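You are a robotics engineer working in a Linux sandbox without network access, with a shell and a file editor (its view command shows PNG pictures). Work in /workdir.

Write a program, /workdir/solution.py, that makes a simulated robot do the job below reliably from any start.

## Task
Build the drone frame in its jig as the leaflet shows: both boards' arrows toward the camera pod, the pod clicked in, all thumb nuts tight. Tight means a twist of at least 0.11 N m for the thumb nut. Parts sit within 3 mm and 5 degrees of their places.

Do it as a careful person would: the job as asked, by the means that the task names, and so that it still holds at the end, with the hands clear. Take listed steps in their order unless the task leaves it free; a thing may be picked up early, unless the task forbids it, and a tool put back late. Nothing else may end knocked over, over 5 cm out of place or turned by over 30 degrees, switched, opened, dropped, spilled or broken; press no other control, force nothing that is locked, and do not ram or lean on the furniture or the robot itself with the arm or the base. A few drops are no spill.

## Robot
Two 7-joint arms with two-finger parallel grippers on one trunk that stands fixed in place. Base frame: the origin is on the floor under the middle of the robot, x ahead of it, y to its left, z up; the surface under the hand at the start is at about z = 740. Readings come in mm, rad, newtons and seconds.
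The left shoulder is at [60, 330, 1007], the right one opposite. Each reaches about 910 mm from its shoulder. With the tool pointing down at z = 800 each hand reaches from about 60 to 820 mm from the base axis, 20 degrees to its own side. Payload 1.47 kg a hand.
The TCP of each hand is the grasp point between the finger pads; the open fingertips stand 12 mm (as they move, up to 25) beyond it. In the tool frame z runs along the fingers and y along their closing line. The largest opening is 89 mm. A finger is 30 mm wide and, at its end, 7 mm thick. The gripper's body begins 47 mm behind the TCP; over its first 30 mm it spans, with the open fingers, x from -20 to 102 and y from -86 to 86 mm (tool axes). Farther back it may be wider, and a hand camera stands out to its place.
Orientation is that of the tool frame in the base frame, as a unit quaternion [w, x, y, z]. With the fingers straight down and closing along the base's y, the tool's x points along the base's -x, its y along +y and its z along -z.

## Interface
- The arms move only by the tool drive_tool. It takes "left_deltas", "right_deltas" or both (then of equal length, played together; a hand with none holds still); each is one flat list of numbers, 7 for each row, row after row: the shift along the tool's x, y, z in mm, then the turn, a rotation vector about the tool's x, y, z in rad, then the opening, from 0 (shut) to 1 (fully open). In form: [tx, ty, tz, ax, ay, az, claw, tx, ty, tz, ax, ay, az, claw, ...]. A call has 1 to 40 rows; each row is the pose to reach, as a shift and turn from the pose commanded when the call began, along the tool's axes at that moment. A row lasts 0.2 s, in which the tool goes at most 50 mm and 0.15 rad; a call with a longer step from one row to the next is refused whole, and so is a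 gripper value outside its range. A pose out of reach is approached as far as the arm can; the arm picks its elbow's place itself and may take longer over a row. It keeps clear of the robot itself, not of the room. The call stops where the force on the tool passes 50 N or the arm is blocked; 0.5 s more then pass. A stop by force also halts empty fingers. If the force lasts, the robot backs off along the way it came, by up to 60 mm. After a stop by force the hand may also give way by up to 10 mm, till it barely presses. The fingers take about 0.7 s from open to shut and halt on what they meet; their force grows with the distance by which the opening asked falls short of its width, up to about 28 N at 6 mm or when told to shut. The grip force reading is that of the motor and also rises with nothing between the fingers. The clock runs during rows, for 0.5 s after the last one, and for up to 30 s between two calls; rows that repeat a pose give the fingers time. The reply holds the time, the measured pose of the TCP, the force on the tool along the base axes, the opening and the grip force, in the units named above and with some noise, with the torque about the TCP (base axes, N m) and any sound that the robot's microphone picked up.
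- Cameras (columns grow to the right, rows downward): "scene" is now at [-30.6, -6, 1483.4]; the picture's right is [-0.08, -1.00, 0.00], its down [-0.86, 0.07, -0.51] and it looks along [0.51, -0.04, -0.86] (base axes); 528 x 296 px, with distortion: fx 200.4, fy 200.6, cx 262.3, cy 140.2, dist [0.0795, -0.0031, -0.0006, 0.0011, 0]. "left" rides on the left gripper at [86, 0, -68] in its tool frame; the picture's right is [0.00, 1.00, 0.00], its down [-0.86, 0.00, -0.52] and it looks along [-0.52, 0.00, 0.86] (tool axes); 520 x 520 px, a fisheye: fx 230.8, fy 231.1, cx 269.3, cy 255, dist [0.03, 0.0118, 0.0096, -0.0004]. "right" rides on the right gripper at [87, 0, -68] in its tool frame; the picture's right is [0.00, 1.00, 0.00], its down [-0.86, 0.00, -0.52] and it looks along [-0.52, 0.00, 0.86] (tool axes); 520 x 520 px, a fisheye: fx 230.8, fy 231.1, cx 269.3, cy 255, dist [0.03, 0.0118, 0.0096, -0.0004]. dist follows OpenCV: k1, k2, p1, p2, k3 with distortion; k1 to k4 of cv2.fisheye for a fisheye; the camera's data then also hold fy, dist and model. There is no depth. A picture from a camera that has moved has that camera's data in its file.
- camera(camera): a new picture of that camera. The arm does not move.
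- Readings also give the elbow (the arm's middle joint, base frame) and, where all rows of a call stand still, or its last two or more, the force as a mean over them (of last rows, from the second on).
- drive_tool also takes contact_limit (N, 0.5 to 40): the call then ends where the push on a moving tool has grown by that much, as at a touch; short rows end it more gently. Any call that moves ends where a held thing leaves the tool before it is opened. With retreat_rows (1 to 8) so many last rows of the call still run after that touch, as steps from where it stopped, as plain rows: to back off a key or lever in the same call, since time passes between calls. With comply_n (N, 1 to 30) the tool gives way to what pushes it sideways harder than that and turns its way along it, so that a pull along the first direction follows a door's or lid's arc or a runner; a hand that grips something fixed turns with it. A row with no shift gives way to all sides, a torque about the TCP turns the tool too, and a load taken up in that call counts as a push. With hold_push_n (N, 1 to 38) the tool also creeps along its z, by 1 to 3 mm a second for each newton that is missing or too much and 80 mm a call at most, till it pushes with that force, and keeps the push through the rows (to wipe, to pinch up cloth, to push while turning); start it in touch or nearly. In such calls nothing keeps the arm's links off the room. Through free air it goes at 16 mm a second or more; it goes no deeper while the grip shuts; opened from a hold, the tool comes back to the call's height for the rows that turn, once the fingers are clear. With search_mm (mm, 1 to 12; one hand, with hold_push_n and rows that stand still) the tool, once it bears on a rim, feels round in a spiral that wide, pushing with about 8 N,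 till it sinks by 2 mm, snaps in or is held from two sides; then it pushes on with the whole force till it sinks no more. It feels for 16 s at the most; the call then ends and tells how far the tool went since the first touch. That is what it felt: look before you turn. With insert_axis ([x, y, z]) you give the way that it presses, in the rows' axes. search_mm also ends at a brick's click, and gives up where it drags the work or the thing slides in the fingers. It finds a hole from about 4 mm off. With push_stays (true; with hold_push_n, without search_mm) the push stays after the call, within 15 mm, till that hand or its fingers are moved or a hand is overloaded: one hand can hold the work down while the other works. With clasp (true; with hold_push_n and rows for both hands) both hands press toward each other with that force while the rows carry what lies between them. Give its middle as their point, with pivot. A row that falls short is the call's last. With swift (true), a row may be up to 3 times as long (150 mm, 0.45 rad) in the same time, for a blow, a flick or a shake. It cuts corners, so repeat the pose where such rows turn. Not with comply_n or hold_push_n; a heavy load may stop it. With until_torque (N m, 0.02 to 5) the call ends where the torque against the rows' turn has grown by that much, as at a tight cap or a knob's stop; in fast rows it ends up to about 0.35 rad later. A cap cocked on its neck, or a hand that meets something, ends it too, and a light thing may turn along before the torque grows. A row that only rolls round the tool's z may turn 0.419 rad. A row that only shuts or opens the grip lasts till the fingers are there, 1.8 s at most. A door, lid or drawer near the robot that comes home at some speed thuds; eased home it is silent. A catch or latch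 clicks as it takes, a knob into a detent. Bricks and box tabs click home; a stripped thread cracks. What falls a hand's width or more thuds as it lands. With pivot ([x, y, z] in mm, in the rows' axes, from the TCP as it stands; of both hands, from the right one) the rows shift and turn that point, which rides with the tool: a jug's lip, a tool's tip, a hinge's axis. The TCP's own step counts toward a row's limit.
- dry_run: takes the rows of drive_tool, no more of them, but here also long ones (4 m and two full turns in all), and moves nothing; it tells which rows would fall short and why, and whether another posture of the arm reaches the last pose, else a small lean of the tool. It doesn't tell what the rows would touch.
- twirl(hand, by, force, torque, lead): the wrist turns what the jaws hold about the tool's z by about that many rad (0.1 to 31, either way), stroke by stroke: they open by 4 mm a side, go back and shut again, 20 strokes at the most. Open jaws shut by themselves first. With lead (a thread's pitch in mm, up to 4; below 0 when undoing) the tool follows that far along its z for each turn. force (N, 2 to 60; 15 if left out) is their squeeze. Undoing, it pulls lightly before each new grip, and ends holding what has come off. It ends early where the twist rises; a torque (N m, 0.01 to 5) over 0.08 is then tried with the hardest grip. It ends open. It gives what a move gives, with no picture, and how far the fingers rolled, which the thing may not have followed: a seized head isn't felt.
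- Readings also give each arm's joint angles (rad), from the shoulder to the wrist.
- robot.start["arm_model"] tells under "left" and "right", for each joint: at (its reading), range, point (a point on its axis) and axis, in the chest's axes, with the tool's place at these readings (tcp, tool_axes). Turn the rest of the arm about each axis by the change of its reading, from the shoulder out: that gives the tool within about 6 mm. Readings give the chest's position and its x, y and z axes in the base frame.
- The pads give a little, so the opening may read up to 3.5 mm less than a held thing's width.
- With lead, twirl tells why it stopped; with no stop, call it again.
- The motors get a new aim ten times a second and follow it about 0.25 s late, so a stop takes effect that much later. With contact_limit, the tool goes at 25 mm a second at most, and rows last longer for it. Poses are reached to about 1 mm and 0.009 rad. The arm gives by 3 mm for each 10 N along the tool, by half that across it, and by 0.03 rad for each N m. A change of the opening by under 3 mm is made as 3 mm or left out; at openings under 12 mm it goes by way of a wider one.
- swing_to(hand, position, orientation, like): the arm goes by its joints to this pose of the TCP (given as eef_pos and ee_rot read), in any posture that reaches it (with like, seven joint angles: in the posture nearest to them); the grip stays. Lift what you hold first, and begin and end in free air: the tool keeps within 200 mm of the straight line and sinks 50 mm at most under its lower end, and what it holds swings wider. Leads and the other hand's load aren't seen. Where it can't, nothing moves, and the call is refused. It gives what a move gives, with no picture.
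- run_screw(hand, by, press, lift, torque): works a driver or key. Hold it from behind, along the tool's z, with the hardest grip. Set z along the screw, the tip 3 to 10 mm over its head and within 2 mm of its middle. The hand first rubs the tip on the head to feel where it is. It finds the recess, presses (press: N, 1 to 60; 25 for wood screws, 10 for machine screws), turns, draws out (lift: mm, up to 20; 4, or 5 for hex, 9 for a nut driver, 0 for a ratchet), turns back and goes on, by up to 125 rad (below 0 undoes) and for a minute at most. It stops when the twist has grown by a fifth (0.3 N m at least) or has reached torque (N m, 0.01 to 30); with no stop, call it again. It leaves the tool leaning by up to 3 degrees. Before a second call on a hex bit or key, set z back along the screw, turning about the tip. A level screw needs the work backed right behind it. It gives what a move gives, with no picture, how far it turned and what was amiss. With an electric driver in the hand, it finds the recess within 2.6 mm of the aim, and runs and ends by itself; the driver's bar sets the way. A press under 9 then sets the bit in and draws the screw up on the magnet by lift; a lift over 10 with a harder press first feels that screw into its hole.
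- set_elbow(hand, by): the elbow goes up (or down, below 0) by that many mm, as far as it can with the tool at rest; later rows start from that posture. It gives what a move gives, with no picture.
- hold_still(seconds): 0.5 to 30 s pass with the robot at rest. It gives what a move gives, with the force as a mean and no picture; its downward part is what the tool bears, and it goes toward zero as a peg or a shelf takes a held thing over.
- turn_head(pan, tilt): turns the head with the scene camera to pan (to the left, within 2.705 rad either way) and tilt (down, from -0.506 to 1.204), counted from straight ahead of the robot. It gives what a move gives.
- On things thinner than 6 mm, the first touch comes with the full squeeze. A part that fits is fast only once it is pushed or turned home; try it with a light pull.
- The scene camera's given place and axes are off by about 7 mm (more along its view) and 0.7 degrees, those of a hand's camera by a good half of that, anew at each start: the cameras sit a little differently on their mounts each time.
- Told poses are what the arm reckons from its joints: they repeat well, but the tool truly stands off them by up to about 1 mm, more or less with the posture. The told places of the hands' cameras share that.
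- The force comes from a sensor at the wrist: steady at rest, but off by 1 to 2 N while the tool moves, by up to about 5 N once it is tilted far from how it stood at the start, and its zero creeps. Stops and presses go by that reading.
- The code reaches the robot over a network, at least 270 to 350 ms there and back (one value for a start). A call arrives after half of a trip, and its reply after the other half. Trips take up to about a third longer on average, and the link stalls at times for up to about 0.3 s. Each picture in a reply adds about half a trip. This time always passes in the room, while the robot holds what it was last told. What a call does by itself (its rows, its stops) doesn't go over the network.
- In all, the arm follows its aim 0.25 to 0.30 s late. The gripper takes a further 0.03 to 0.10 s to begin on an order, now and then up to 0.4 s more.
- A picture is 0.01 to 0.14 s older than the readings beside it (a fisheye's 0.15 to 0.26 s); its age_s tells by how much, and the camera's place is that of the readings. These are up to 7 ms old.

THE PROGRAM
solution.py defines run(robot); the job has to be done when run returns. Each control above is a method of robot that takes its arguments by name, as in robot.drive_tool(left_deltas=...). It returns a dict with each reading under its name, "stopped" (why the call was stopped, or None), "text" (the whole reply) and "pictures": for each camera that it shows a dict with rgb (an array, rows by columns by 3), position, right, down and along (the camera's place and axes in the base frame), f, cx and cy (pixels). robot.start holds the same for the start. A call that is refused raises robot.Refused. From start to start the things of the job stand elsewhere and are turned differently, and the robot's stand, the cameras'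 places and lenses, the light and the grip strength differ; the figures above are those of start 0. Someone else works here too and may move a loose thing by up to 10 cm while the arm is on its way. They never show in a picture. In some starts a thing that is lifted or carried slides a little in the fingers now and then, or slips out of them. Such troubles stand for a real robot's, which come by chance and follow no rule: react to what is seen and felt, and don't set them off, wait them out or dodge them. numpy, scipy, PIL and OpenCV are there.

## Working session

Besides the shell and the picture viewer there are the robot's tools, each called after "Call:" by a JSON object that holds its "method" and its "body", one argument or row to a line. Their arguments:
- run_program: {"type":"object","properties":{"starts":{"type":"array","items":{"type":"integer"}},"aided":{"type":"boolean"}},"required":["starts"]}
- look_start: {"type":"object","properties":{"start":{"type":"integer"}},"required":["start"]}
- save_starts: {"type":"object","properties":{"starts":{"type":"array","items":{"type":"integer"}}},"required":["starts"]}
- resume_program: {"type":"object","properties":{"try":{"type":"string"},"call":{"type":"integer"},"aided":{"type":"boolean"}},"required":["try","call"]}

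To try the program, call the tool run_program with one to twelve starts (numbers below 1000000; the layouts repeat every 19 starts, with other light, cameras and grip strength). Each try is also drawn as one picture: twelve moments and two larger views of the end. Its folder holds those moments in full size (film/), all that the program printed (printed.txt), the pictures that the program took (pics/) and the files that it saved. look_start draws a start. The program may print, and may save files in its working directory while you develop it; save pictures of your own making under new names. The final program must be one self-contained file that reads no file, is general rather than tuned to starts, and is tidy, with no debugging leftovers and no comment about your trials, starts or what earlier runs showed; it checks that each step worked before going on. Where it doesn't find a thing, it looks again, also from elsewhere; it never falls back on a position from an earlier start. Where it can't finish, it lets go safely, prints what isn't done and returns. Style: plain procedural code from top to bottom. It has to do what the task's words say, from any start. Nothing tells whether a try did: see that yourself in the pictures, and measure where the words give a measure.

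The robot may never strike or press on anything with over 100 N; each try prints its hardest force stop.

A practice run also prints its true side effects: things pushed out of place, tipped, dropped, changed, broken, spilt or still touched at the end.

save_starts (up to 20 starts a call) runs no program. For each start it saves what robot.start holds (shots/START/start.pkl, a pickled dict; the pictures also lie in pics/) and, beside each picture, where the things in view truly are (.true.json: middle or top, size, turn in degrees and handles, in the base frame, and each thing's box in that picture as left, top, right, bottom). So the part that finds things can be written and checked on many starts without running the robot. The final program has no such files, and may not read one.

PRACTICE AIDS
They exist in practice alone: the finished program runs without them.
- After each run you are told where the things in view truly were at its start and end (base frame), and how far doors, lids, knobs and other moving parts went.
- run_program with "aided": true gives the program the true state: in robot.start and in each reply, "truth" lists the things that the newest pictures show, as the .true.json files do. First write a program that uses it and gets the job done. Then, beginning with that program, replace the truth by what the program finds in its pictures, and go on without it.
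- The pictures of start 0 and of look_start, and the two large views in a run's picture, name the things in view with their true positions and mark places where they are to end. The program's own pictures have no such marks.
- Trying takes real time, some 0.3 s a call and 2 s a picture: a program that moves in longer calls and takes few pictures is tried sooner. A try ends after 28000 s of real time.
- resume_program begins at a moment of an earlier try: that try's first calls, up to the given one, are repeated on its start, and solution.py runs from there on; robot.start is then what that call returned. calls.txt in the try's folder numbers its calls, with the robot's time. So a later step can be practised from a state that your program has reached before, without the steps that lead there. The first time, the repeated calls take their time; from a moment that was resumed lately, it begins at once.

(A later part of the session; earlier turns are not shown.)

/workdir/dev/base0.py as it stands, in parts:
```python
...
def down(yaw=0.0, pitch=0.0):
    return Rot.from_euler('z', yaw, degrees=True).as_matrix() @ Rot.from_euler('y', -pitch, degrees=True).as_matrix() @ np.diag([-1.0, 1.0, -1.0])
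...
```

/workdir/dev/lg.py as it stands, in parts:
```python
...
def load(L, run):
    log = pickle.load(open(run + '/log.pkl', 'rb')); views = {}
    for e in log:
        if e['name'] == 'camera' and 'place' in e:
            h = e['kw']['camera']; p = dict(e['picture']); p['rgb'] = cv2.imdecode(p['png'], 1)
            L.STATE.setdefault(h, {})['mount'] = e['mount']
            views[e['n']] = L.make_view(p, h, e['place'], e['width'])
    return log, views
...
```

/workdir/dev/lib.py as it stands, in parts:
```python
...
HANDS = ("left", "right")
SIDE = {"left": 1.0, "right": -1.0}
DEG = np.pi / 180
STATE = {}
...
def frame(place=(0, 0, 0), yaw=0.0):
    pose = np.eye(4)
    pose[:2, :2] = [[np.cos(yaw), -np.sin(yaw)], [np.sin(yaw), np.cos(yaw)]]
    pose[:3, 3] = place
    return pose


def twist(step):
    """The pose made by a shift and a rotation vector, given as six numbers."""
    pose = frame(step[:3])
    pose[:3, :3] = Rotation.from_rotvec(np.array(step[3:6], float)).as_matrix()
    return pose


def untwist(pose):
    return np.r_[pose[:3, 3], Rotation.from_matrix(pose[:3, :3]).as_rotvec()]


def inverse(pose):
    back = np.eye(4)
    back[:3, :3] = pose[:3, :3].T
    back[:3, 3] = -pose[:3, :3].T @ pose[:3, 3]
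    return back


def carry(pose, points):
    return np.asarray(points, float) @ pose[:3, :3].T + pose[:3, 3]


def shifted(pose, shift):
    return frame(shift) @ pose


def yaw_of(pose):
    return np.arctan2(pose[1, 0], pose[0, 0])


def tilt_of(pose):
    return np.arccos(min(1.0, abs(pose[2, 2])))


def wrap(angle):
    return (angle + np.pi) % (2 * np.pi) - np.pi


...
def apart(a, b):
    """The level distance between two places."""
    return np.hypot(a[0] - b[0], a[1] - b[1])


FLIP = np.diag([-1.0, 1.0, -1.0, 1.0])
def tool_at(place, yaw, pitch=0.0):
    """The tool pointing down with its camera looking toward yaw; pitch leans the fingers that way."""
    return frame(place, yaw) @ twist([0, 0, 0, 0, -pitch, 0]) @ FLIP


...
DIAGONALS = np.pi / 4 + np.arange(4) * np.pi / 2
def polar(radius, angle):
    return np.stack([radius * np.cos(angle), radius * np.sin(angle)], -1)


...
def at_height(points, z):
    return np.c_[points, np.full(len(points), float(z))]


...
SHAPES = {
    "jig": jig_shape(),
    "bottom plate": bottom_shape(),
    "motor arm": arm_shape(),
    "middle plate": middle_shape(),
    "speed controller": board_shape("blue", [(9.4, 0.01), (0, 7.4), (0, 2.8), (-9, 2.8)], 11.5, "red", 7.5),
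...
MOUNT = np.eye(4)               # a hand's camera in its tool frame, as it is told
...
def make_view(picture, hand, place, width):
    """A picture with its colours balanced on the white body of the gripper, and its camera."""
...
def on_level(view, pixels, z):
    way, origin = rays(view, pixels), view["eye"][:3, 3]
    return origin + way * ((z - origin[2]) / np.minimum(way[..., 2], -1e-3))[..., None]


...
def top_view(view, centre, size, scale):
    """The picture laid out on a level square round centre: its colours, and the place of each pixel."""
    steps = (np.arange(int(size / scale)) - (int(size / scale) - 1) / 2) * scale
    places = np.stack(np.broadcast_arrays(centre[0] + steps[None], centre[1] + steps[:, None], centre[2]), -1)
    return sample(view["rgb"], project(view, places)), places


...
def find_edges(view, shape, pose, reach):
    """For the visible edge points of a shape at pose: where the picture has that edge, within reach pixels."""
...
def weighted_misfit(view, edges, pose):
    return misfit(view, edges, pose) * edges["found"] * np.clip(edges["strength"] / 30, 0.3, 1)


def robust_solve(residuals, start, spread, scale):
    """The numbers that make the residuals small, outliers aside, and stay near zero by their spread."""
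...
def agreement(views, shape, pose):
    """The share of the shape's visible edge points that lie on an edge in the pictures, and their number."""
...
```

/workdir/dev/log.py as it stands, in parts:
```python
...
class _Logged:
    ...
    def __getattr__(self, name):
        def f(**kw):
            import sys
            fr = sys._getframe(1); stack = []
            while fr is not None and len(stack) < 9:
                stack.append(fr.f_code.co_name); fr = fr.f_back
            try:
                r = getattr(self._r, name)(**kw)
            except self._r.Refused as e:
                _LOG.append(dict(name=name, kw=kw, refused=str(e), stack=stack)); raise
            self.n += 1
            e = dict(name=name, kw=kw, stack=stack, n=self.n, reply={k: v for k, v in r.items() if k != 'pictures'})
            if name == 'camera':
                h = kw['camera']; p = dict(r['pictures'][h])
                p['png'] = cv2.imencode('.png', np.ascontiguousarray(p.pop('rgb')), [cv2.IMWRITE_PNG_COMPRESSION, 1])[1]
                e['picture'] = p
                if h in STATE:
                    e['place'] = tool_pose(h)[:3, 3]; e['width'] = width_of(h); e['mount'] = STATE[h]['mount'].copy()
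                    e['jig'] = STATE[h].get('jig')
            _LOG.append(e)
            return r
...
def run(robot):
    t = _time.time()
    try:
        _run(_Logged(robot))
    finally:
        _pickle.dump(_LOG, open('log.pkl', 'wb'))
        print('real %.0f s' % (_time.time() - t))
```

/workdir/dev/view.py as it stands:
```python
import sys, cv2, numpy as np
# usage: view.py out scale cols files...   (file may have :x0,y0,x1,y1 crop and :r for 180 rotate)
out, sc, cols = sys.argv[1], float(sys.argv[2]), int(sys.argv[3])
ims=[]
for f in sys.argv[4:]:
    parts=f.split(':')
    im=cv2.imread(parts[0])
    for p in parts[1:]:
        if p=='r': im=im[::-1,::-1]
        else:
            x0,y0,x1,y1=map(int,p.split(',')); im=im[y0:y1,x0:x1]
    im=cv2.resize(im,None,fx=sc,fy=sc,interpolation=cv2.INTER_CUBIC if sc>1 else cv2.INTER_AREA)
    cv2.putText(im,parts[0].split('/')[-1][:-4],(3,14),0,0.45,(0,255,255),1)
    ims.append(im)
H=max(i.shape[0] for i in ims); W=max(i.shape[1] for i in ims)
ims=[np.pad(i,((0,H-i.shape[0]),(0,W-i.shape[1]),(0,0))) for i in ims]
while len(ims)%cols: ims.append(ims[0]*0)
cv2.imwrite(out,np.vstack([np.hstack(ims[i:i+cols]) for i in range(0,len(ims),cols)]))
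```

View /workdir/tmp/a.png

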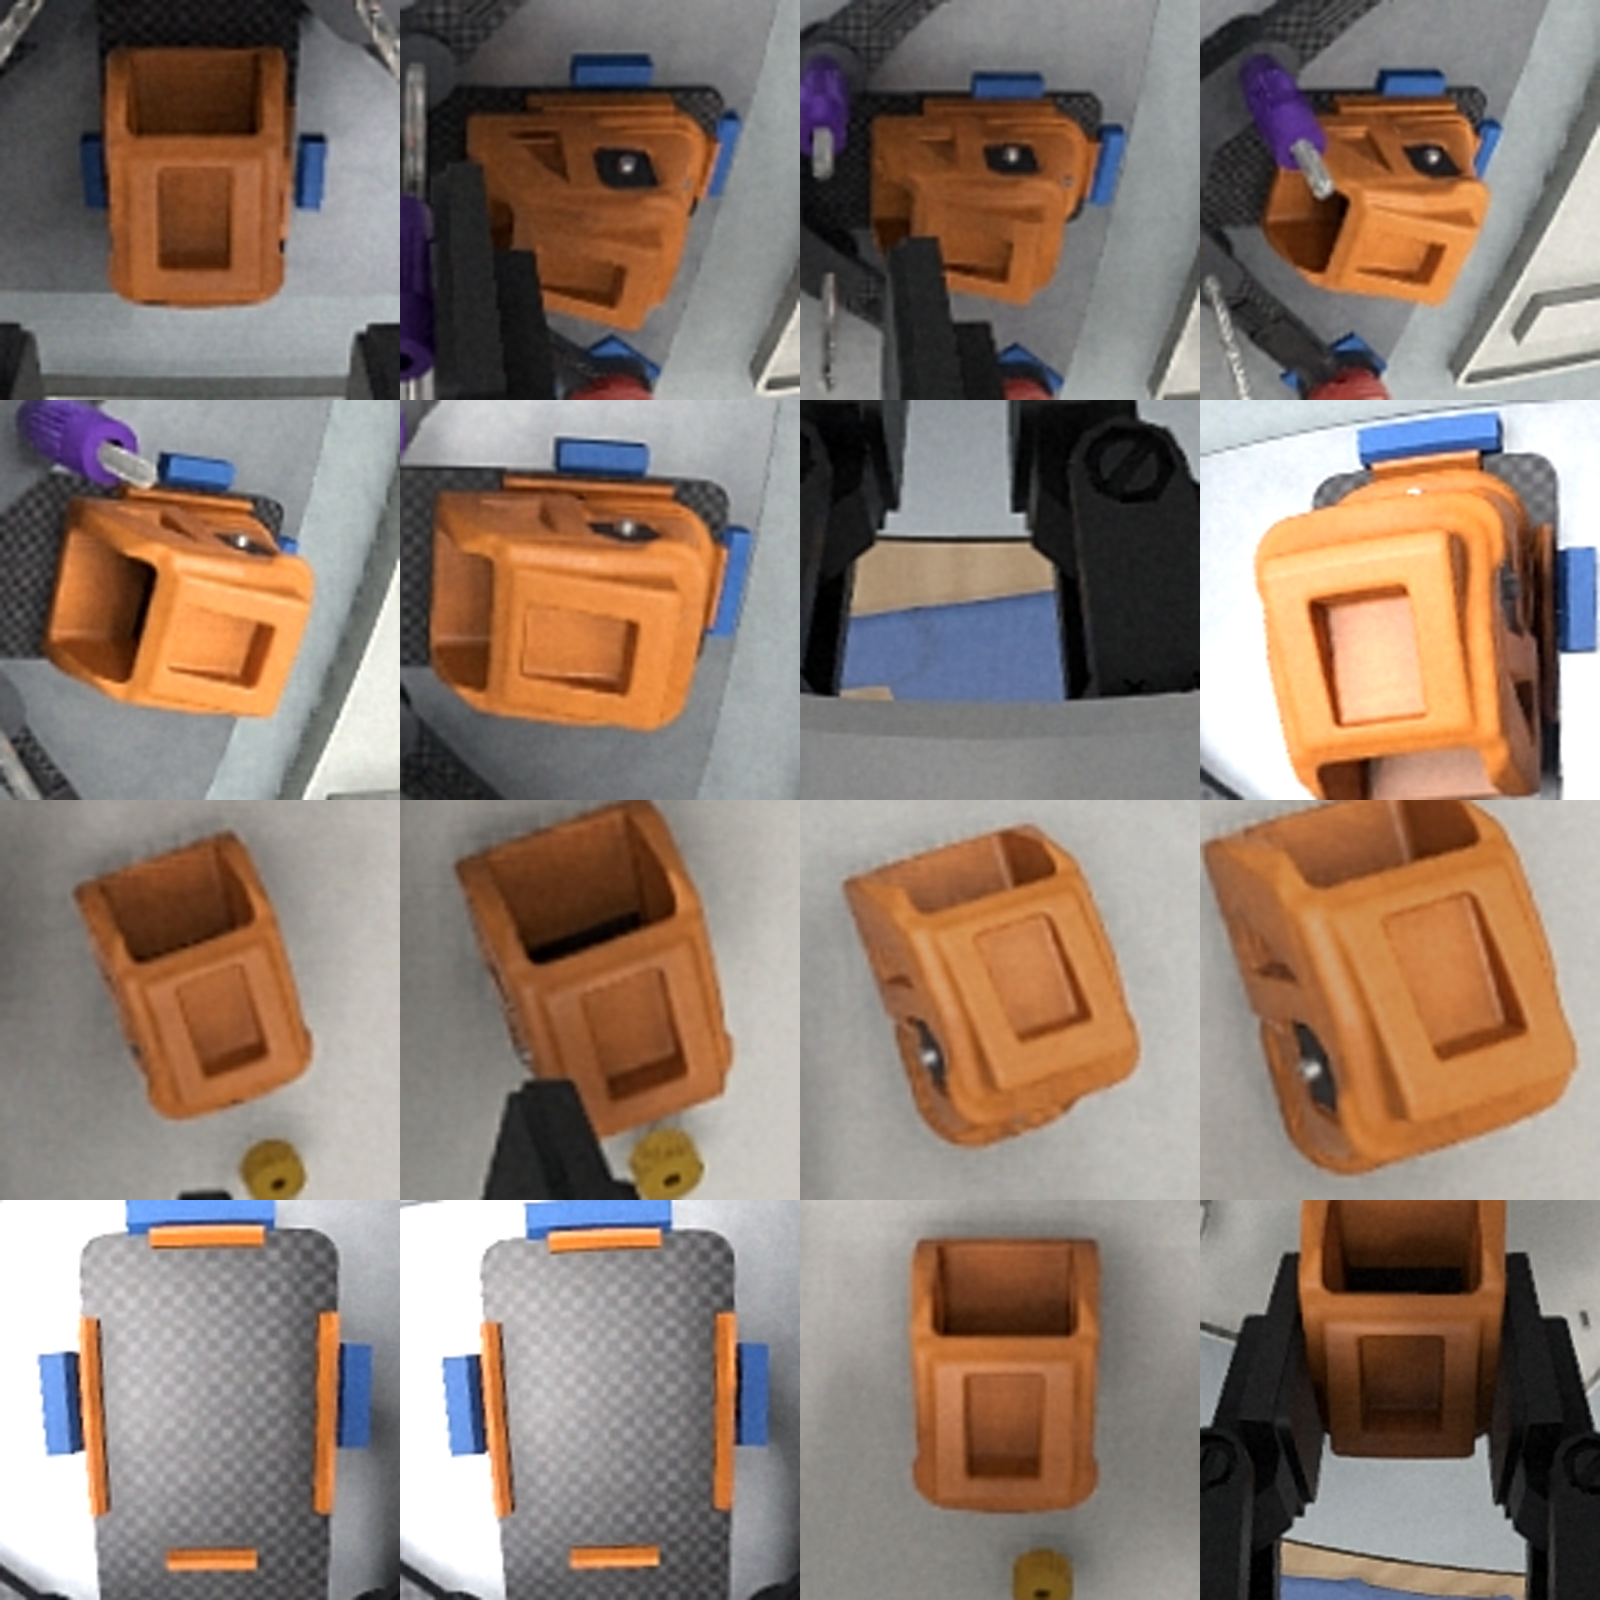

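```bash
cd /workdir; cat dev/cal0.py; python3 dev/view.py tmp/a.png 0.62 5 $(for i in 1 4 5 6 10 11 13 15 17 18; do echo shots/$i/pics/000_left.png; done) $(for i in 1 4 5 6 10 11 13 15 17 18; do echo shots/$i/pics/000_right.png; done); python3 - <<'E'
import pickle
for i in range(19):
    s=pickle.load(open(f'/workdir/shots/{i}/start.pkl','rb')); print(i,s['left_eef_pos'],s['right_eef_pos'],s['chest position'],s['left_joint angles'],s['right_joint angles'])
E
```

```text
import sys; sys.path.insert(0,'dev')
from geo import *
from scipy.optimize import least_squares
from scipy.spatial.transform import Rotation as Rot
from scipy.ndimage import map_coordinates
np.set_printoptions(precision=3,suppress=True,linewidth=200)
def fix(c,d):
    c=dict(c); c['o']=c['o']+c['R']@d[:3]; c['R']=c['R']@Rot.from_rotvec(d[3:6]/100).as_matrix(); return c
def pads(x):
    # x: cx,cy,z,yaw,radius,half
    P=[];N=[]
    for a in np.radians([45,135,225,315])+x[3]/100:
        e=np.array([np.cos(a),np.sin(a),0]); g=np.array([-e[1],e[0],0]); c=np.array([x[0],x[1],x[2]])+x[4]*e
        for n,t in ((e,g),(-e,g),(g,e),(-g,e)):
            for s in np.linspace(-0.8,0.8,9):
                P.append(c+x[5]*(n+s*t)); N.append(n)
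    return np.array(P),np.array(N)
def measure(c,P,N,reach):
    uv=project(c,P); T=np.cross([0,0,1],N); t=project(c,P+0.1*T)-uv; n=np.stack([t[:,1],-t[:,0]],1); n/=np.linalg.norm(n,axis=1)[:,None]
    n*=np.sign(((project(c,P+0.1*N)-uv)*n).sum(1))[:,None]
    im=c['rgb'].astype(np.float32); F=im[...,2]-im[...,0]
    s=np.arange(-reach-1,reach+1.01,0.25)
    pts=uv[:,None]+s[None,:,None]*n[:,None]
    pr=map_coordinates(F,[pts[...,1],pts[...,0]],order=3,mode='nearest')
    g=pr[:,:-8]-pr[:,8:]; i=np.clip(g.argmax(1),1,g.shape[1]-2); k=np.arange(len(P))
    a,b,d=g[k,i-1],g[k,i],g[k,i+1]; off=s[4:-4][i]+0.25*np.clip(0.5*(a-d)/(a-2*b+d-1e-6),-1,1)
    out=map_coordinates(im[...,1],[pts[:,-1,1],pts[:,-1,0]],order=1)
    ok=(b>40)&(out>70)
    return uv+off[:,None]*n,n,ok
def bundle(cs,x0):
    x=np.r_[np.zeros(6),x0]
    for reach in (10,6,3,2,2):
        P,N=pads(x[6:]); ms=[measure(fix(c,x),P,N,reach) for c in cs]
        def res(x,split=False):
            P,N=pads(x[6:]); r=[((project(fix(c,x),P)-m[0])*m[1]).sum(1)[m[2]] for c,m in zip(cs,ms)]
            return r if split else np.concatenate(r+[x[:6]*0.02,(x[10:12]-[135,15])*100])
        s=least_squares(res,x,loss='soft_l1',f_scale=0.3); x=s.x
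    print(x,[ (len(r),round(float(np.std(r)),2)) for r in res(x,True)])
    print('sd',np.sqrt(np.diag(np.linalg.inv(s.jac.T@s.jac)))*0.3)
    for c,m in zip(cs,ms):
        def r1(d):
            P,N=pads(x[6:]); cc=fix(c,x); cc['o']=cc['o']+d
            return ((project(cc,P)-m[0])*m[1]).sum(1)[m[2]]
        s=least_squares(r1,np.zeros(3),loss='soft_l1',f_scale=0.3); print(s.x,np.std(s.fun))
    return x
if __name__=='__main__':
    P='runs/004_start0/pics/'
    cs=[cam_of(load(P+'%03d_left'%i)) for i in (3,6,8,11,13,16,18)]
    x=bundle(cs,[430,0,754,0,140,13]); np.save('dev/cal_left0.npy',x)
    P='runs/003_start0/pics/'
    cs=[cam_of(load(P+'%03d_right'%i)) for i in (4,8,11,13,15)]+[cam_of(load('runs/004_start0/pics/%03d_right'%i)) for i in (57,64,49,53)]
    x=bundle(cs,[430,0,754,0,140,13]); np.save('dev/cal_right0.npy',x)
0 [443.8, 131.1, 1024.0] [559.2, -336.4, 1019.8] [0.1, -0.0, 1006.9] [0.845, -0.164, -0.34, 2.044, -0.056, 1.253, -2.616] [1.85, -0.623, -1.51, 1.768, -0.627, 1.443, -2.697]
1 [387.8, 52.5, 1080.1] [361.9, -288.5, 1081.1] [-0.1, 0.0, 1007.2] [0.63, -0.169, 0.065, 1.899, 0.012, 1.41, -2.449] [1.236, -0.867, -0.674, 2.206, -0.499, 1.669, -2.433]
2 [448.8, 111.9, 987.9] [493.8, -418.6, 995.9] [-0.0, 0.2, 1007.0] [0.468, -0.093, 0.042, 2.082, 0.003, 1.15, -2.635] [-1.073, -0.162, 0.824, 2.075, 0.127, 1.18, 2.838]
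3 [377.7, 102.5, 1093.6] [407.0, -219.5, 1071.0] [-0.2, -0.0, 1007.0] [0.754, -0.295, -0.112, 1.977, -0.031, 1.457, -2.489] [1.361, -0.614, -0.773, 2.105, -0.417, 1.508, -2.428]
4 [365.5, 140.4, 1082.2] [429.7, -172.3, 1062.8] [-0.1, -0.1, 1006.9] [1.07, -0.443, -0.401, 2.098, -0.169, 1.457, -2.417] [1.468, -0.449, -0.86, 2.026, -0.34, 1.428, -2.433]
5 [459.4, 55.2, 1014.0] [383.4, -258.4, 1076.4] [-0.1, -0.0, 1006.9] [0.515, 0.026, 0.089, 1.874, -0.003, 1.241, -2.536] [1.292, -0.759, -0.719, 2.168, -0.469, 1.592, -2.426]
6 [441.8, 137.5, 1016.2] [368.0, -134.6, 1094.3] [-0.0, 0.1, 1007.0] [0.703, -0.171, -0.218, 2.079, -0.038, 1.23, -2.641] [1.031, -0.417, -0.363, 2.051, -0.145, 1.48, -2.435]
7 [444.0, 131.5, 1029.9] [423.3, -188.2, 1042.2] [-0.2, 0.0, 1006.9] [0.876, -0.169, -0.37, 2.03, -0.063, 1.271, -2.611] [1.44, -0.515, -0.857, 2.117, -0.389, 1.391, -2.416]
8 [356.4, 162.9, 1089.3] [422.7, -189.3, 1065.4] [0.1, 0.0, 1006.9] [1.072, -0.52, -0.414, 2.128, -0.201, 1.497, -2.417] [1.431, -0.51, -0.831, 2.056, -0.372, 1.454, -2.428]
9 [443.5, 132.3, 997.8] [376.8, -268.3, 1091.3] [0.0, 0.2, 1007.3] [0.71, -0.148, -0.22, 2.108, -0.035, 1.178, -2.635] [1.283, -0.784, -0.695, 2.138, -0.469, 1.649, -2.433]
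10 [334.6, 620.7, 1094.9] [427.8, -176.8, 1051.0] [0.0, -0.1, 1007.0] [-0.967, -0.264, 0.131, 1.944, 0.035, 1.459, 2.299] [1.461, -0.471, -0.864, 2.07, -0.358, 1.401, -2.424]
11 [428.9, 173.7, 1058.1] [478.1, -238.2, 1014.5] [0.1, 0.2, 1007.0] [0.688, -0.276, -0.25, 2.054, -0.068, 1.356, -2.679] [1.581, -0.504, -1.143, 2.058, -0.469, 1.335, -2.534]
12 [418.1, 198.9, 1047.5] [423.7, -186.4, 1058.8] [0.0, 0.1, 1007.1] [0.67, -0.346, -0.271, 2.143, -0.093, 1.333, -2.704] [1.438, -0.501, -0.841, 2.068, -0.372, 1.433, -2.426]
13 [474.0, 231.7, 999.1] [444.1, -129.3, 992.2] [0.1, -0.1, 1006.9] [1.393, -0.354, -1.031, 2.117, -0.321, 1.229, -2.639] [0.73, -0.14, -0.234, 2.115, -0.035, 1.162, -2.632]
14 [454.0, 90.0, 1025.0] [400.7, -232.6, 1040.2] [-0.1, 0.2, 1007.0] [0.501, -0.058, 0.045, 1.939, 0.002, 1.26, -2.595] [1.335, -0.677, -0.791, 2.218, -0.464, 1.45, -2.414]
15 [389.5, 45.6, 1078.9] [439.4, -356.3, 1075.7] [-0.0, 0.0, 1007.0] [0.569, -0.15, 0.131, 1.881, 0.019, 1.408, -2.445] [-1.045, -0.503, 0.756, 2.053, 0.339, 1.475, 2.752]
16 [368.2, 133.7, 1094.3] [428.6, -175.4, 1071.2] [-0.0, 0.1, 1007.1] [1.066, -0.415, -0.389, 2.047, -0.154, 1.484, -2.421] [1.459, -0.454, -0.848, 2.007, -0.339, 1.452, -2.435]
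17 [455.5, 82.3, 1049.4] [396.1, -239.2, 1050.3] [0.0, -0.1, 1007.1] [0.492, -0.044, 0.068, 1.854, 0.0, 1.332, -2.583] [1.318, -0.696, -0.766, 2.204, -0.464, 1.489, -2.419]
18 [424.2, 185.1, 1017.4] [582.5, -320.7, 988.9] [-0.1, -0.1, 1006.8] [0.675, -0.3, -0.264, 2.192, -0.082, 1.241, -2.691] [1.998, -0.785, -1.55, 1.731, -0.796, 1.47, -2.585]
```

View /workdir/tmp/a.png

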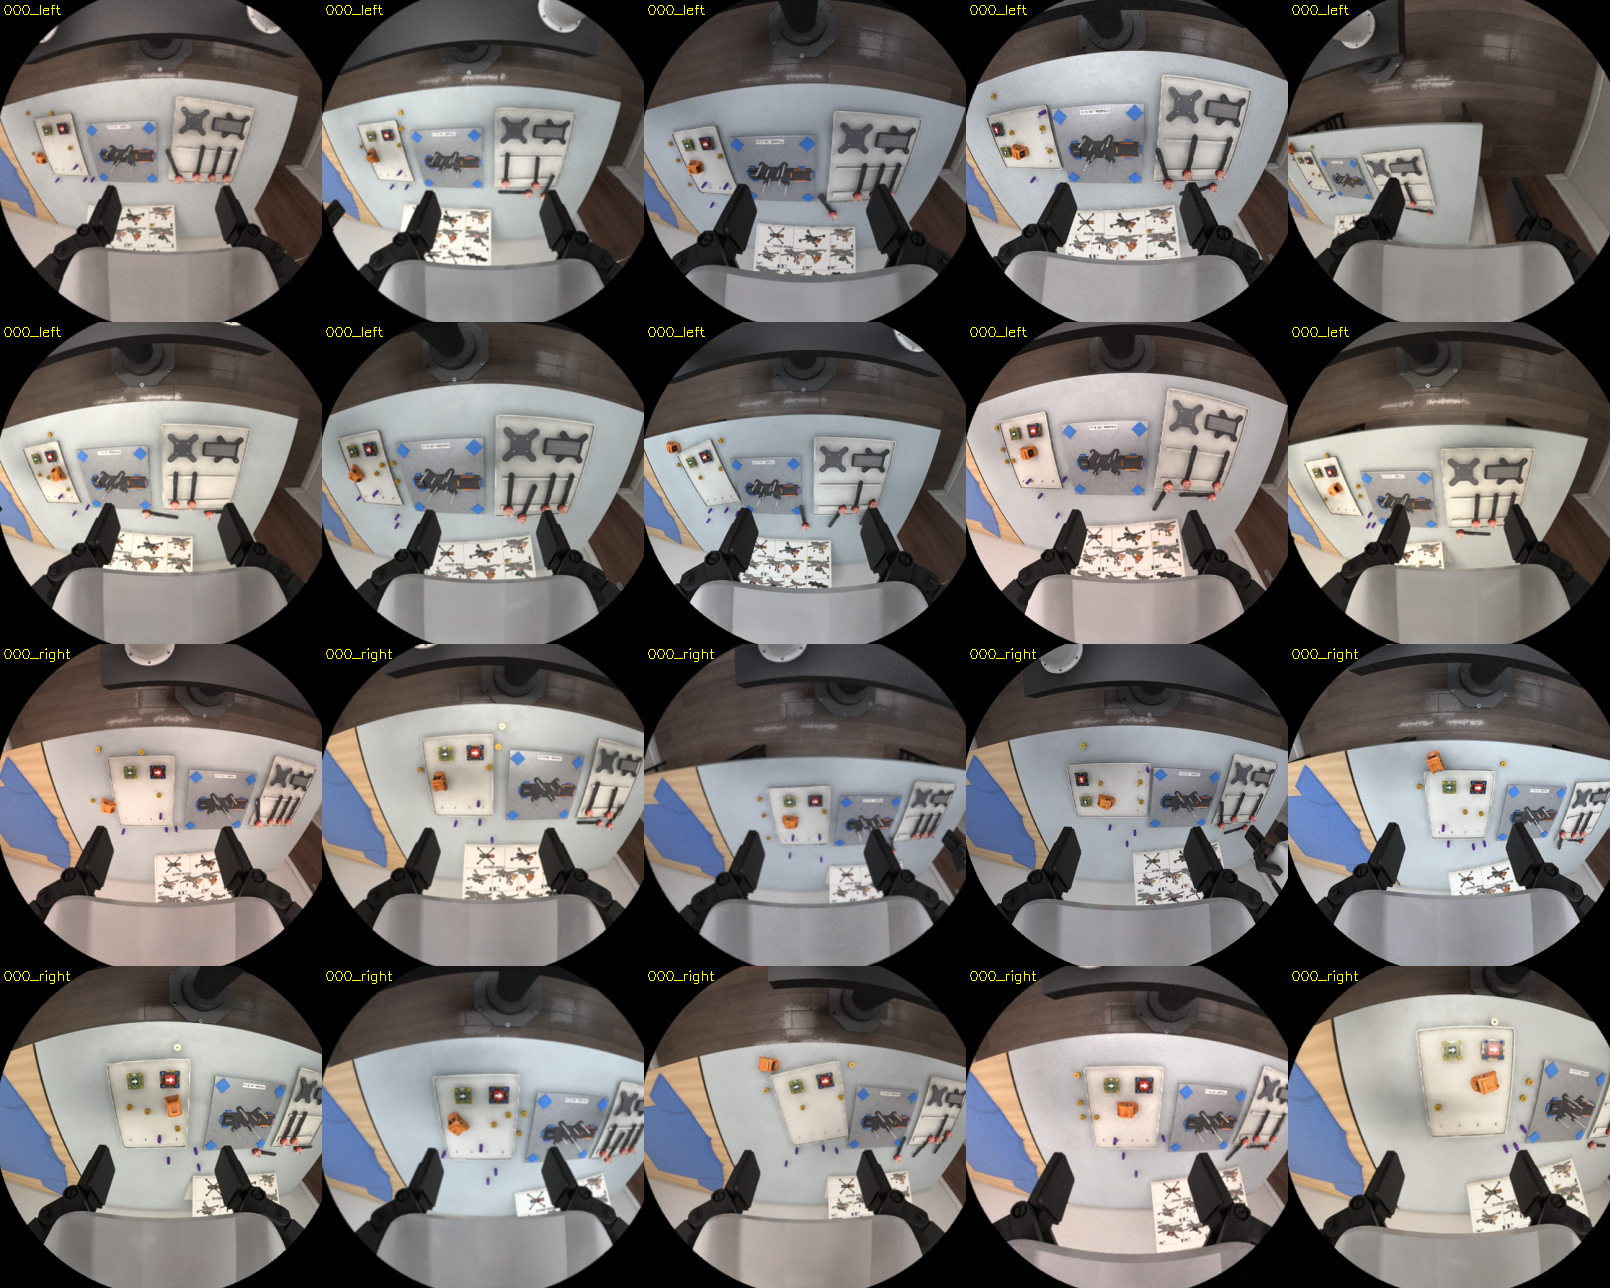

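```bash
cd /workdir/dev; cp s4_motion.py old_s4_motion.py; cp lib.py old_lib.py; cat > s4_motion.py <<'E'


# ---------------------------------------------------------------- moving

OPEN = 88.7                     # the largest opening
TABLE = 740.0
TRAVEL = TABLE + 125            # the TCP's height on the way: what it holds clears all on the table
WRIST = 247.0                   # from the TCP back to the wrist
REACH = 706.0                   # from the shoulder to the wrist
WRIST_STOP = 16 * DEG           # kept free at both ends of the wrist's one turn


class GiveUp(Exception):
    """The job cannot be finished; the text says why."""


def begin(robot):
    STATE.clear()
    STATE.update(robot=robot, reading=robot.start, views=[], jig=None)
    chest, axes = np.array(robot.start["chest position"]), np.array(robot.start["chest axes"])
    for hand in HANDS:
        STATE[hand] = {"aim": tool_pose(hand), "samples": 1, "opening": min(OPEN, width_of(hand)), "mount": MOUNT.copy(),
                       "shoulder": chest + np.array(robot.start["arm_model"][hand]["point"][0]) @ axes, "parked": False}


def call(name, **arguments):
    STATE["reading"] = getattr(STATE["robot"], name)(**arguments)
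    return STATE["reading"]


def tool_pose(hand):
    w, x, y, z = STATE["reading"][hand + "_ee_rot"]
    pose = frame(STATE["reading"][hand + "_eef_pos"])
    pose[:3, :3] = Rotation.from_quat([x, y, z, w]).as_matrix()
    return pose


def width_of(hand):
    return STATE["reading"][hand + "_gripper_width"]


def force_on(hand):
    return np.array(STATE["reading"][hand + "_contact_force"], float)


def wrist_of(tool):
    return tool[:3, 3] - WRIST * tool[:3, 2]


def bearing(hand, place):
    way = place - STATE[hand]["shoulder"]
    return np.arctan2(way[1], way[0])


def heading_of(tool):
    return yaw_of(tool @ FLIP)


def turn_of(hand, tool):
    """How far the wrist is wound at this pose, from 0 at one of its stops to a full turn at the other."""
    return SIDE[hand] * (heading_of(tool) - bearing(hand, wrist_of(tool))) % (2 * np.pi)


def turn_now(hand):
    joint = STATE["reading"][hand + "_joint angles"][6] + np.pi
    return joint + wrap(turn_of(hand, STATE[hand]["aim"]) - joint)


def stretch(hand, tool):
    return np.linalg.norm(wrist_of(tool) - STATE[hand]["shoulder"])


def within_reach(hand, tool):
    return 230 < stretch(hand, tool) < REACH and WRIST_STOP < turn_of(hand, tool) < 2 * np.pi - WRIST_STOP


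def wound(hand, place, turn, pitch=0.0):
    """The tool pointing down at place, with the wrist wound by turn."""
    return tool_at(place, bearing(hand, np.array(place, float)) + SIDE[hand] * turn, pitch)


def drive(hand, path, opening=None, **options):
    """Plays poses as the rows of one call and keeps track of the commanded pose. True if they ran to the end."""
    arm = STATE[hand]
    arm["opening"] = arm["opening"] if opening is None else opening
    back, claw = inverse(arm["aim"]), np.clip(arm["opening"] / OPEN, 0, 1)
    rows = [float(value) for pose in path for value in (*untwist(back @ pose), claw)]
    stopped = call("drive_tool", **{hand + "_deltas": rows}, **options)["stopped"]
    now = tool_pose(hand)
    if stopped and "line" in stopped:
        poses = [arm["aim"]] + path
        poses = [pose for start, end in zip(poses, poses[1:]) for pose in line(start, end, 0.25)]
        arm["aim"] = min(poses, key=lambda pose: np.linalg.norm(untwist(inverse(pose) @ now) * [1, 1, 1, 50, 50, 50]))
        arm["samples"] = 1
    elif stopped or "hold_push_n" in options:
        arm.update(aim=now, samples=1)
    else:
        arm["aim"] = path[-1]
    return not stopped


def line(start, end, step):
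    """Poses from start to end, the short way round, at most step mm apart."""
    turn = untwist(inverse(start) @ end)[3:]
    count = int(max(1, np.ceil(np.linalg.norm(end[:3, 3] - start[:3, 3]) / step), np.ceil(np.linalg.norm(turn) / 0.14)))
    path = [start @ twist(np.r_[0, 0, 0, turn * i / count]) for i in range(1, count + 1)]
    for i, pose in enumerate(path):
        pose[:3, 3] = start[:3, 3] + (end[:3, 3] - start[:3, 3]) * (i + 1) / count
    return path


def roll(start, angle, step=0.41, sink=0.0):
    """Poses that roll the tool round its z by angle, sinking along it by so much in all."""
    count = int(np.ceil(abs(angle) / step))
    return [start @ twist(np.array([0, 0, sink, 0, 0, angle]) * i / count) for i in range(1, count + 1)]


def go(hand, target, opening=None, step=45.0, rest=0, **options):
    return drive(hand, line(STATE[hand]["aim"], target, step) + [target] * rest, opening, **options)


def crossing(hand, start, end, turn):
    """Poses from start, where the wrist is wound by turn, to end, without passing the wrist's stops."""
    swing = wrap(bearing(hand, wrist_of(end)) - bearing(hand, wrist_of(start))) + SIDE[hand] * (turn_of(hand, end) - turn)
    count = int(max(1, np.ceil(np.linalg.norm(end[:3, 3] - start[:3, 3]) / 47)))
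    spare = np.sign(swing) * max(0.0, abs(swing) - 0.13 * count)
    before, after = [], []
    if abs(spare) > 0.3 and tilt_of(start) < 0.02 and (start[0, 3] < end[0, 3] or tilt_of(end) >= 0.02):
        before = roll(start, -spare)
        start, swing = before[-1], swing - spare
    elif abs(spare) > 0.3 and tilt_of(end) < 0.02:
        end, swing = end @ twist([0, 0, 0, 0, 0, spare]), swing - spare
        after = roll(end, -spare)
    swing += wrap(heading_of(end) - heading_of(start) - swing)
    leans = [untwist(frame(yaw=-heading_of(pose)) @ pose @ FLIP)[3:] for pose in (start, end)]
    count = int(max(count, np.ceil((abs(swing) + np.linalg.norm(leans[1] - leans[0])) / 0.145)))
    path = [frame(start[:3, 3] + (end[:3, 3] - start[:3, 3]) * part, heading_of(start) + swing * part)
            @ twist(np.r_[0, 0, 0, leans[0] + (leans[1] - leans[0]) * part]) @ FLIP for part in np.arange(1, count + 1) / count]
    return before + path + after


def route(hand, target):
    """Poses that lead to target: straight up to the travelling height, across, and straight down."""
    start = STATE[hand]["aim"]
    if apart(start[:3, 3], target[:3, 3]) < 12 and abs(turn_of(hand, target) - turn_now(hand)) < 0.15:
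        return line(start, target, 30)
    top, over = (shifted(pose, (0, 0, max(0.0, TRAVEL - pose[2, 3]))) for pose in (start, target))
    rise = line(start, top, 30) if top[2, 3] > start[2, 3] + 1 else []
    fall = line(over, target, 30) if over[2, 3] > target[2, 3] + 1 else []
    return rise + crossing(hand, top if rise else start, over if fall else target, turn_now(hand)) + fall


def arrived(hand):
    """Corrects the record of the commanded pose by the reading in free air. True if the two were close."""
    arm = STATE[hand]
    off = untwist(inverse(arm["aim"]) @ tool_pose(hand))
    close = np.linalg.norm(off[:3]) < 2.2 and np.linalg.norm(off[3:]) < 0.02
    arm["samples"] = arm["samples"] + 1 if close else 1
    arm["aim"] = arm["aim"] @ twist(off / arm["samples"])
    return close


def swing(hand, target):
    """Takes the arm by its joints to the travelling height over target, elbow up."""
    over = shifted(target, (0, 0, max(0.0, TRAVEL + 60 - target[2, 3])))
    x, y, z, w = Rotation.from_matrix(over[:3, :3]).as_quat()
    like = [-SIDE[hand] * bearing(hand, wrist_of(over)), 0.2, 0.0, 2.0, 0.0, 0.9, turn_of(hand, over) - np.pi]
    go(hand, shifted(STATE[hand]["aim"], (0, 0, max(1.0, TRAVEL + 60 - STATE[hand]["aim"][2, 3]))))
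    try:
        call("swing_to", hand=hand, position=over[:3, 3].tolist(), orientation=[w, x, y, z], like=[float(v) for v in like])
    except STATE["robot"].Refused:
        return
    STATE[hand].update(aim=tool_pose(hand), samples=1)


def fly(hand, target, opening=None):
    """Takes the tool to target through free air. True if it got there and no stop came between."""
    STATE[hand]["parked"] = False
    for attempt in range(4):
        if attempt == 2:
            swing(hand, target)
        path = route(hand, target) + [target] * 2
        if not all(drive(hand, path[i:i + 40], opening) for i in range(0, len(path), 40)):
            return False
        if arrived(hand):
            return True
    return False


def park(hand):
    """Takes a hand out of the other one's way."""
    if not STATE[hand]["parked"]:
        place = STATE[hand]["shoulder"] + [330, SIDE[hand] * 170, -40]
        fly(hand, wound(hand, place, np.clip(turn_now(hand), 1.0, 5.2)))
        STATE[hand]["parked"] = True


def use(hand):
    park(HANDS[1 - HANDS.index(hand)])


def look(hand):
    call("hold_still", seconds=0.5)
    picture = STATE["robot"].camera(camera=hand)["pictures"][hand]
    view = make_view(picture, hand, tool_pose(hand)[:3, 3], width_of(hand))
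    STATE["views"] = STATE["views"][-59:] + [view]
    return view
E
cat > s5_jig.py <<'E'


# ---------------------------------------------------------------- the jig, and the cameras' mounts

# Colours as hue from, hue to (degrees), least saturation, least brightness.
COLOURS = {"blue": (200, 232, 0.42, 70), "orange": (16, 35, 0.5, 70)}


def coloured(rgb, colour):
    low, high, saturation, brightness = COLOURS[colour]
    hsv = cv2.cvtColor(cv2.GaussianBlur(np.maximum(rgb, 0), (0, 0), 0.8), cv2.COLOR_RGB2HSV)
    return ((hsv[..., 0] - low) % 360 < (high - low) % 360) & (hsv[..., 1] > saturation) & (hsv[..., 2] > brightness)


def blobs(view, colour, z, least, most):
    """Patches of a colour whose area on the level z is between least and most: their pixels and middles."""
    count, labels = cv2.connectedComponents(coloured(view["rgb"], colour).astype(np.uint8))
    found = []
    for number, window in enumerate(ndimage.find_objects(labels), 1):
        pixels = np.argwhere(labels[window] == number)[:, ::-1] + [window[1].start, window[0].start]
        middle, right, below = on_level(view, pixels.mean(0) + [[0, 0], [1, 0], [0, 1]], z)
        area = len(pixels) * np.linalg.norm(np.cross(right - middle, below - middle))
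        if least < area < most and len(pixels) > 5 and apart(middle, view["eye"][:3, 3]) < 1.6 * (view["eye"][2, 3] - z):
            found.append({"pixels": pixels, "middle": middle, "area": area})
    return found


def jig_in(view):
    """The jig's rough pose from its four blue pads and the orange clips for the pod, or None."""
    z = TABLE + 13
    pads = np.array([blob["middle"] for blob in blobs(view, "blue", z, 450, 1700)]).reshape(-1, 3)
    corners = at_height(polar(135.0, DIAGONALS), 0)
    for first in pads:
        for second in pads:
            pose = frame((first + second) / 2, np.arctan2(*(first - second)[1::-1]) - DIAGONALS[0])
            gaps = np.linalg.norm(carry(pose, corners)[:, None] - pads, axis=2).min(1)
            if np.sort(gaps)[2] < 16 and max(gaps[0], gaps[2]) < 16:
                colours, places = top_view(view, pose[:3, 3], 240, 1.0)
                clips = carry(inverse(pose), places[coloured(colours, "orange")])
                votes = [np.sum(np.linalg.norm(clips[:, :2] - polar(80.0, k * np.pi / 2), axis=1) < 40) for k in range(4)]
                if max(votes) > 40:
                    return pose @ frame(yaw=np.argmax(votes) * np.pi / 2)
    return None


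def find_jig():
    start = STATE["robot"].start
    for hand in HANDS:
        if hand in start["pictures"]:
            jig = jig_in(make_view(start["pictures"][hand], hand, start[hand + "_eef_pos"], start[hand + "_gripper_width"]))
            if jig is not None:
                return jig
    for hand, x, y in (("left", 450, 50), ("left", 600, 150), ("right", 450, -150), ("right", 600, -100)):
        use(hand)
        fly(hand, wound(hand, (x, y, TABLE + 270), 0.7), OPEN)
        jig = jig_in(look(hand))
        if jig is not None:
            return jig
    raise GiveUp("the jig was not found")


def nearest_place(hand, place, limit):
    """The place, drawn toward the shoulder as far as needed to lie within limit of it."""
    shoulder, place = STATE[hand]["shoulder"], np.array(place, float)
    place[:2] = shoulder[:2] + (place[:2] - shoulder[:2]) * min(1.0, limit / apart(place, shoulder))
    return place


def calibrate(hand, views):
    """Finds how the camera sits on its mount, and the jig, from views of the jig's pads. True if they agree."""
    jig, values = STATE["jig"], np.zeros(12)

    def remounted(values):
        return [dict(view, eye=view["tool"] @ MOUNT @ twist(values[:6])) for view in views]

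    def residuals(values):
        pose = jig @ twist(values[6:])
        return np.concatenate([weighted_misfit(view, found, pose) for view, found in zip(remounted(values), edges)])

    for reach in (14, 10, 7, 4, 2.5, 1.5):
        edges = [find_edges(view, SHAPES["jig"], jig @ twist(values[6:]), reach) for view in remounted(values)]
        values = robust_solve(residuals, values, [5, 5, 6, 0.008, 0.008, 0.008, 15, 15, 5, 0, 0, 0.1], 0.5 * reach)
    jig = jig @ twist(values[6:])
    share, count = agreement(remounted(values), SHAPES["jig"], jig)
    note('calibrate', hand, values[:3], values[3:6] * 1e3, pp(jig), share, count)  # dev
    if share < 0.7 or count < 80 * len(views):
        return False
    STATE[hand]["mount"], STATE["jig"] = MOUNT @ twist(values[:6]), jig
    for view in views:
        view["eye"] = view["tool"] @ STATE[hand]["mount"]
    return True


def study_jig(hand):
    """Looks at the jig from all round and calibrates the hand's camera on it."""
    stands = [(40, 0, 150), (115, 16, 135), (180, -20, 150), (245, 0, 115), (320, 14, 160)]
    views = []
    for attempt in range(2):
        for turn, pitch, height in stands[::-1] if turn_now(hand) > np.pi else stands:
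            place = nearest_place(hand, STATE["jig"][:3, 3] + [-15, SIDE[hand] * 25, height + 25 * attempt], 620)
            if fly(hand, wound(hand, place, turn * DEG, pitch * DEG), OPEN):
                views.append(look(hand))
        if len(views) > 3 and calibrate(hand, views):
            return
    raise GiveUp("the %s camera could not be calibrated on the jig" % hand)


def look_round(hand, attempt=0):
    """Looks over the hand's own side of the table from three places."""
    turn = np.clip(turn_now(hand), 0.6, 2 * np.pi - 0.6)
    for x, y in ((200, 200), (150, 340), (-30, 280)):
        place = STATE["jig"][:3, 3] + [x - 45 * attempt, SIDE[hand] * (y - 60 * attempt), 165]
        if fly(hand, wound(hand, nearest_place(hand, place, 670), turn), OPEN):
            look(hand)
E
cat > exp.py <<'E'

def run(robot):
    begin(robot)
    STATE["jig"] = find_jig(); note('rough', pp(STATE['jig']))
    for hand in ("right", "left"):
        use(hand)
        study_jig(hand)
        look_round(hand)
    park('left')
E
python3 - <<'E'
s=open('log.py').read()
s=s.replace("""            try:
                r = getattr""","""            t0 = _time.time()
            try:
                r = getattr""").replace("e = dict(name=name, kw=kw, stack=stack, n=self.n,","e = dict(name=name, kw=kw, stack=stack, n=self.n, real=_time.time() - t0, wall=_time.time(),")
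s=s.replace("e['jig'] = STATE[h].get('jig')","e['jig'] = STATE.get('jig')")
s=s.replace("print('real %.0f s' % (_time.time() - t))","print('real %.0f s, began %s' % (_time.time() - t, _time.strftime('%H:%M:%S', _time.gmtime(t))))")
open('log.py','w').write(s)
E
cat > mkexp.sh <<'E'
cd /workdir; cat dev/s[0-9]_*.py > dev/body.py; cat dev/body.py dev/exp.py dev/log.py > solution.py; cat dev/body.py dev/offline.py > dev/lib.py
E
cat > offline.py <<'E'

np.set_printoptions(precision=2, suppress=True, linewidth=200)
def note(*a):
    print(*[np.round(x, 2) if isinstance(x, (float, np.floating, np.ndarray)) else x for x in a])
def keep(**kw):
    pass
def pp(T):
    return '(%.1f %.1f %.1f | %.1f t%.1f)' % (*T[:3, 3], np.degrees(yaw_of(T)), np.degrees(tilt_of(T)))
E
sh mkexp.sh; cd /workdir/dev; python3 - <<'E'
from lib import *
import pickle
class R: pass
for i in range(19):
    r=R(); r.start=pickle.load(open(f'../shots/{i}/start.pkl','rb')); begin(r); out=[]
    for h in HANDS:
        j=jig_in(make_view(r.start['pictures'][h],h,r.start[h+'_eef_pos'],88.7)); out.append(None if j is None else pp(j))
    print(i,out,[np.degrees(turn_now(h)).round() for h in HANDS],[np.degrees(r.start[h+'_joint angles'][6]+np.pi).round() for h in HANDS])
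# route check
rng=np.random.default_rng(0); worst=0
for k in range(3000):
    h=HANDS[k%2]
    P=[wound(h,(rng.uniform(280,750),SIDE[h]*rng.uniform(-100,450),rng.uniform(770,950)),rng.uniform(.35,5.9),rng.choice([0,0,.25,-.25])) for _ in range(2)]
    STATE[h]['aim']=P[0]; STATE['reading'][h+'_joint angles'][6]=turn_of(h,P[0])-np.pi
    path=[P[0]]+route(h,P[1])
    for a,b in zip(path,path[1:]):
        d=untwist(inverse(a)@b); pure=np.linalg.norm(d[:5])<1e-6
        assert np.linalg.norm(d[:3])<=50 and np.linalg.norm(d[3:])<=(0.419 if pure else 0.15),(k,d)
    assert np.allclose(path[-1],P[1],atol=1e-6)
    t=np.unwrap([turn_of(h,p) for p in path]); assert abs(t[-1]-turn_of(h,P[1]))<1e-6
    worst=max(worst,min(t[0],t[-1],.35)-t.min(),t.max()-max(t[0],t[-1],5.9))
print(worst)
E
```

```text
0 ['(426.6 -0.2 753.0 | 89.7 t0.0)', '(425.4 4.6 753.0 | 90.2 t0.0)'] [np.float64(27.0), np.float64(-1.0)] [np.float64(30.0), np.float64(25.0)]
1 ['(531.4 -94.0 753.0 | 89.9 t0.0)', '(521.3 -109.0 753.0 | 89.6 t0.0)'] [np.float64(40.0), np.float64(8.0)] [np.float64(40.0), np.float64(41.0)]
2 ['(484.5 -47.0 753.0 | 89.9 t0.0)', None] [np.float64(29.0), np.float64(348.0)] [np.float64(29.0), np.float64(343.0)]
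3 ['(478.4 -49.6 753.0 | 89.7 t0.0)', '(481.5 -50.8 753.0 | 90.1 t0.0)'] [np.float64(36.0), np.float64(18.0)] [np.float64(37.0), np.float64(41.0)]
4 ['(534.6 1.5 753.0 | 90.0 t0.0)', '(528.5 0.2 753.0 | 90.3 t0.0)'] [np.float64(32.0), np.float64(23.0)] [np.float64(42.0), np.float64(41.0)]
5 ['(626.0 -49.2 753.0 | 90.7 t0.0)', None] [np.float64(35.0), np.float64(12.0)] [np.float64(35.0), np.float64(41.0)]
6 ['(528.3 46.3 753.0 | 90.5 t0.0)', '(526.9 44.6 753.0 | 89.6 t0.0)'] [np.float64(27.0), np.float64(32.0)] [np.float64(29.0), np.float64(40.0)]
7 ['(483.9 52.0 753.0 | 90.1 t0.0)', '(478.7 46.0 753.0 | 89.9 t0.0)'] [np.float64(27.0), np.float64(21.0)] [np.float64(30.0), np.float64(42.0)]
8 [None, None] [np.float64(29.0), np.float64(21.0)] [np.float64(42.0), np.float64(41.0)]
9 ['(527.6 -51.0 753.0 | 90.0 t0.0)', '(525.7 -57.4 753.0 | 90.3 t0.0)'] [np.float64(27.0), np.float64(11.0)] [np.float64(29.0), np.float64(41.0)]
10 [None, '(620.0 92.7 753.0 | 90.0 t0.0)'] [np.float64(314.0), np.float64(23.0)] [np.float64(312.0), np.float64(41.0)]
11 ['(575.5 4.2 753.0 | 90.0 t0.0)', '(574.1 -10.3 753.0 | 89.3 t0.0)'] [np.float64(23.0), np.float64(12.0)] [np.float64(27.0), np.float64(35.0)]
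12 ['(479.8 98.5 753.0 | 89.5 t0.0)', '(477.5 97.1 753.0 | 90.3 t0.0)'] [np.float64(20.0), np.float64(22.0)] [np.float64(25.0), np.float64(41.0)]
13 ['(583.2 103.3 753.0 | 90.1 t0.0)', '(571.0 97.1 753.0 | 90.5 t0.0)'] [np.float64(13.0), np.float64(28.0)] [np.float64(29.0), np.float64(29.0)]
14 ['(528.4 -45.3 753.0 | 90.5 t0.0)', '(532.4 -47.5 753.0 | 90.2 t0.0)'] [np.float64(31.0), np.float64(16.0)] [np.float64(31.0), np.float64(42.0)]
15 ['(579.0 -102.2 753.0 | 90.1 t0.0)', None] [np.float64(41.0), np.float64(356.0)] [np.float64(40.0), np.float64(338.0)]
16 ['(525.9 -1.0 753.0 | 90.0 t0.0)', '(525.6 -2.1 753.0 | 90.1 t0.0)'] [np.float64(32.0), np.float64(23.0)] [np.float64(41.0), np.float64(40.0)]
17 ['(531.4 5.4 753.0 | 89.7 t0.0)', '(525.1 5.1 753.0 | 90.0 t0.0)'] [np.float64(32.0), np.float64(15.0)] [np.float64(32.0), np.float64(41.0)]
18 ['(624.9 7.6 753.0 | 89.9 t0.0)', '(627.3 4.4 753.0 | 90.6 t0.0)'] [np.float64(22.0), np.float64(1.0)] [np.float64(26.0), np.float64(32.0)]
0.008435508596610797
```

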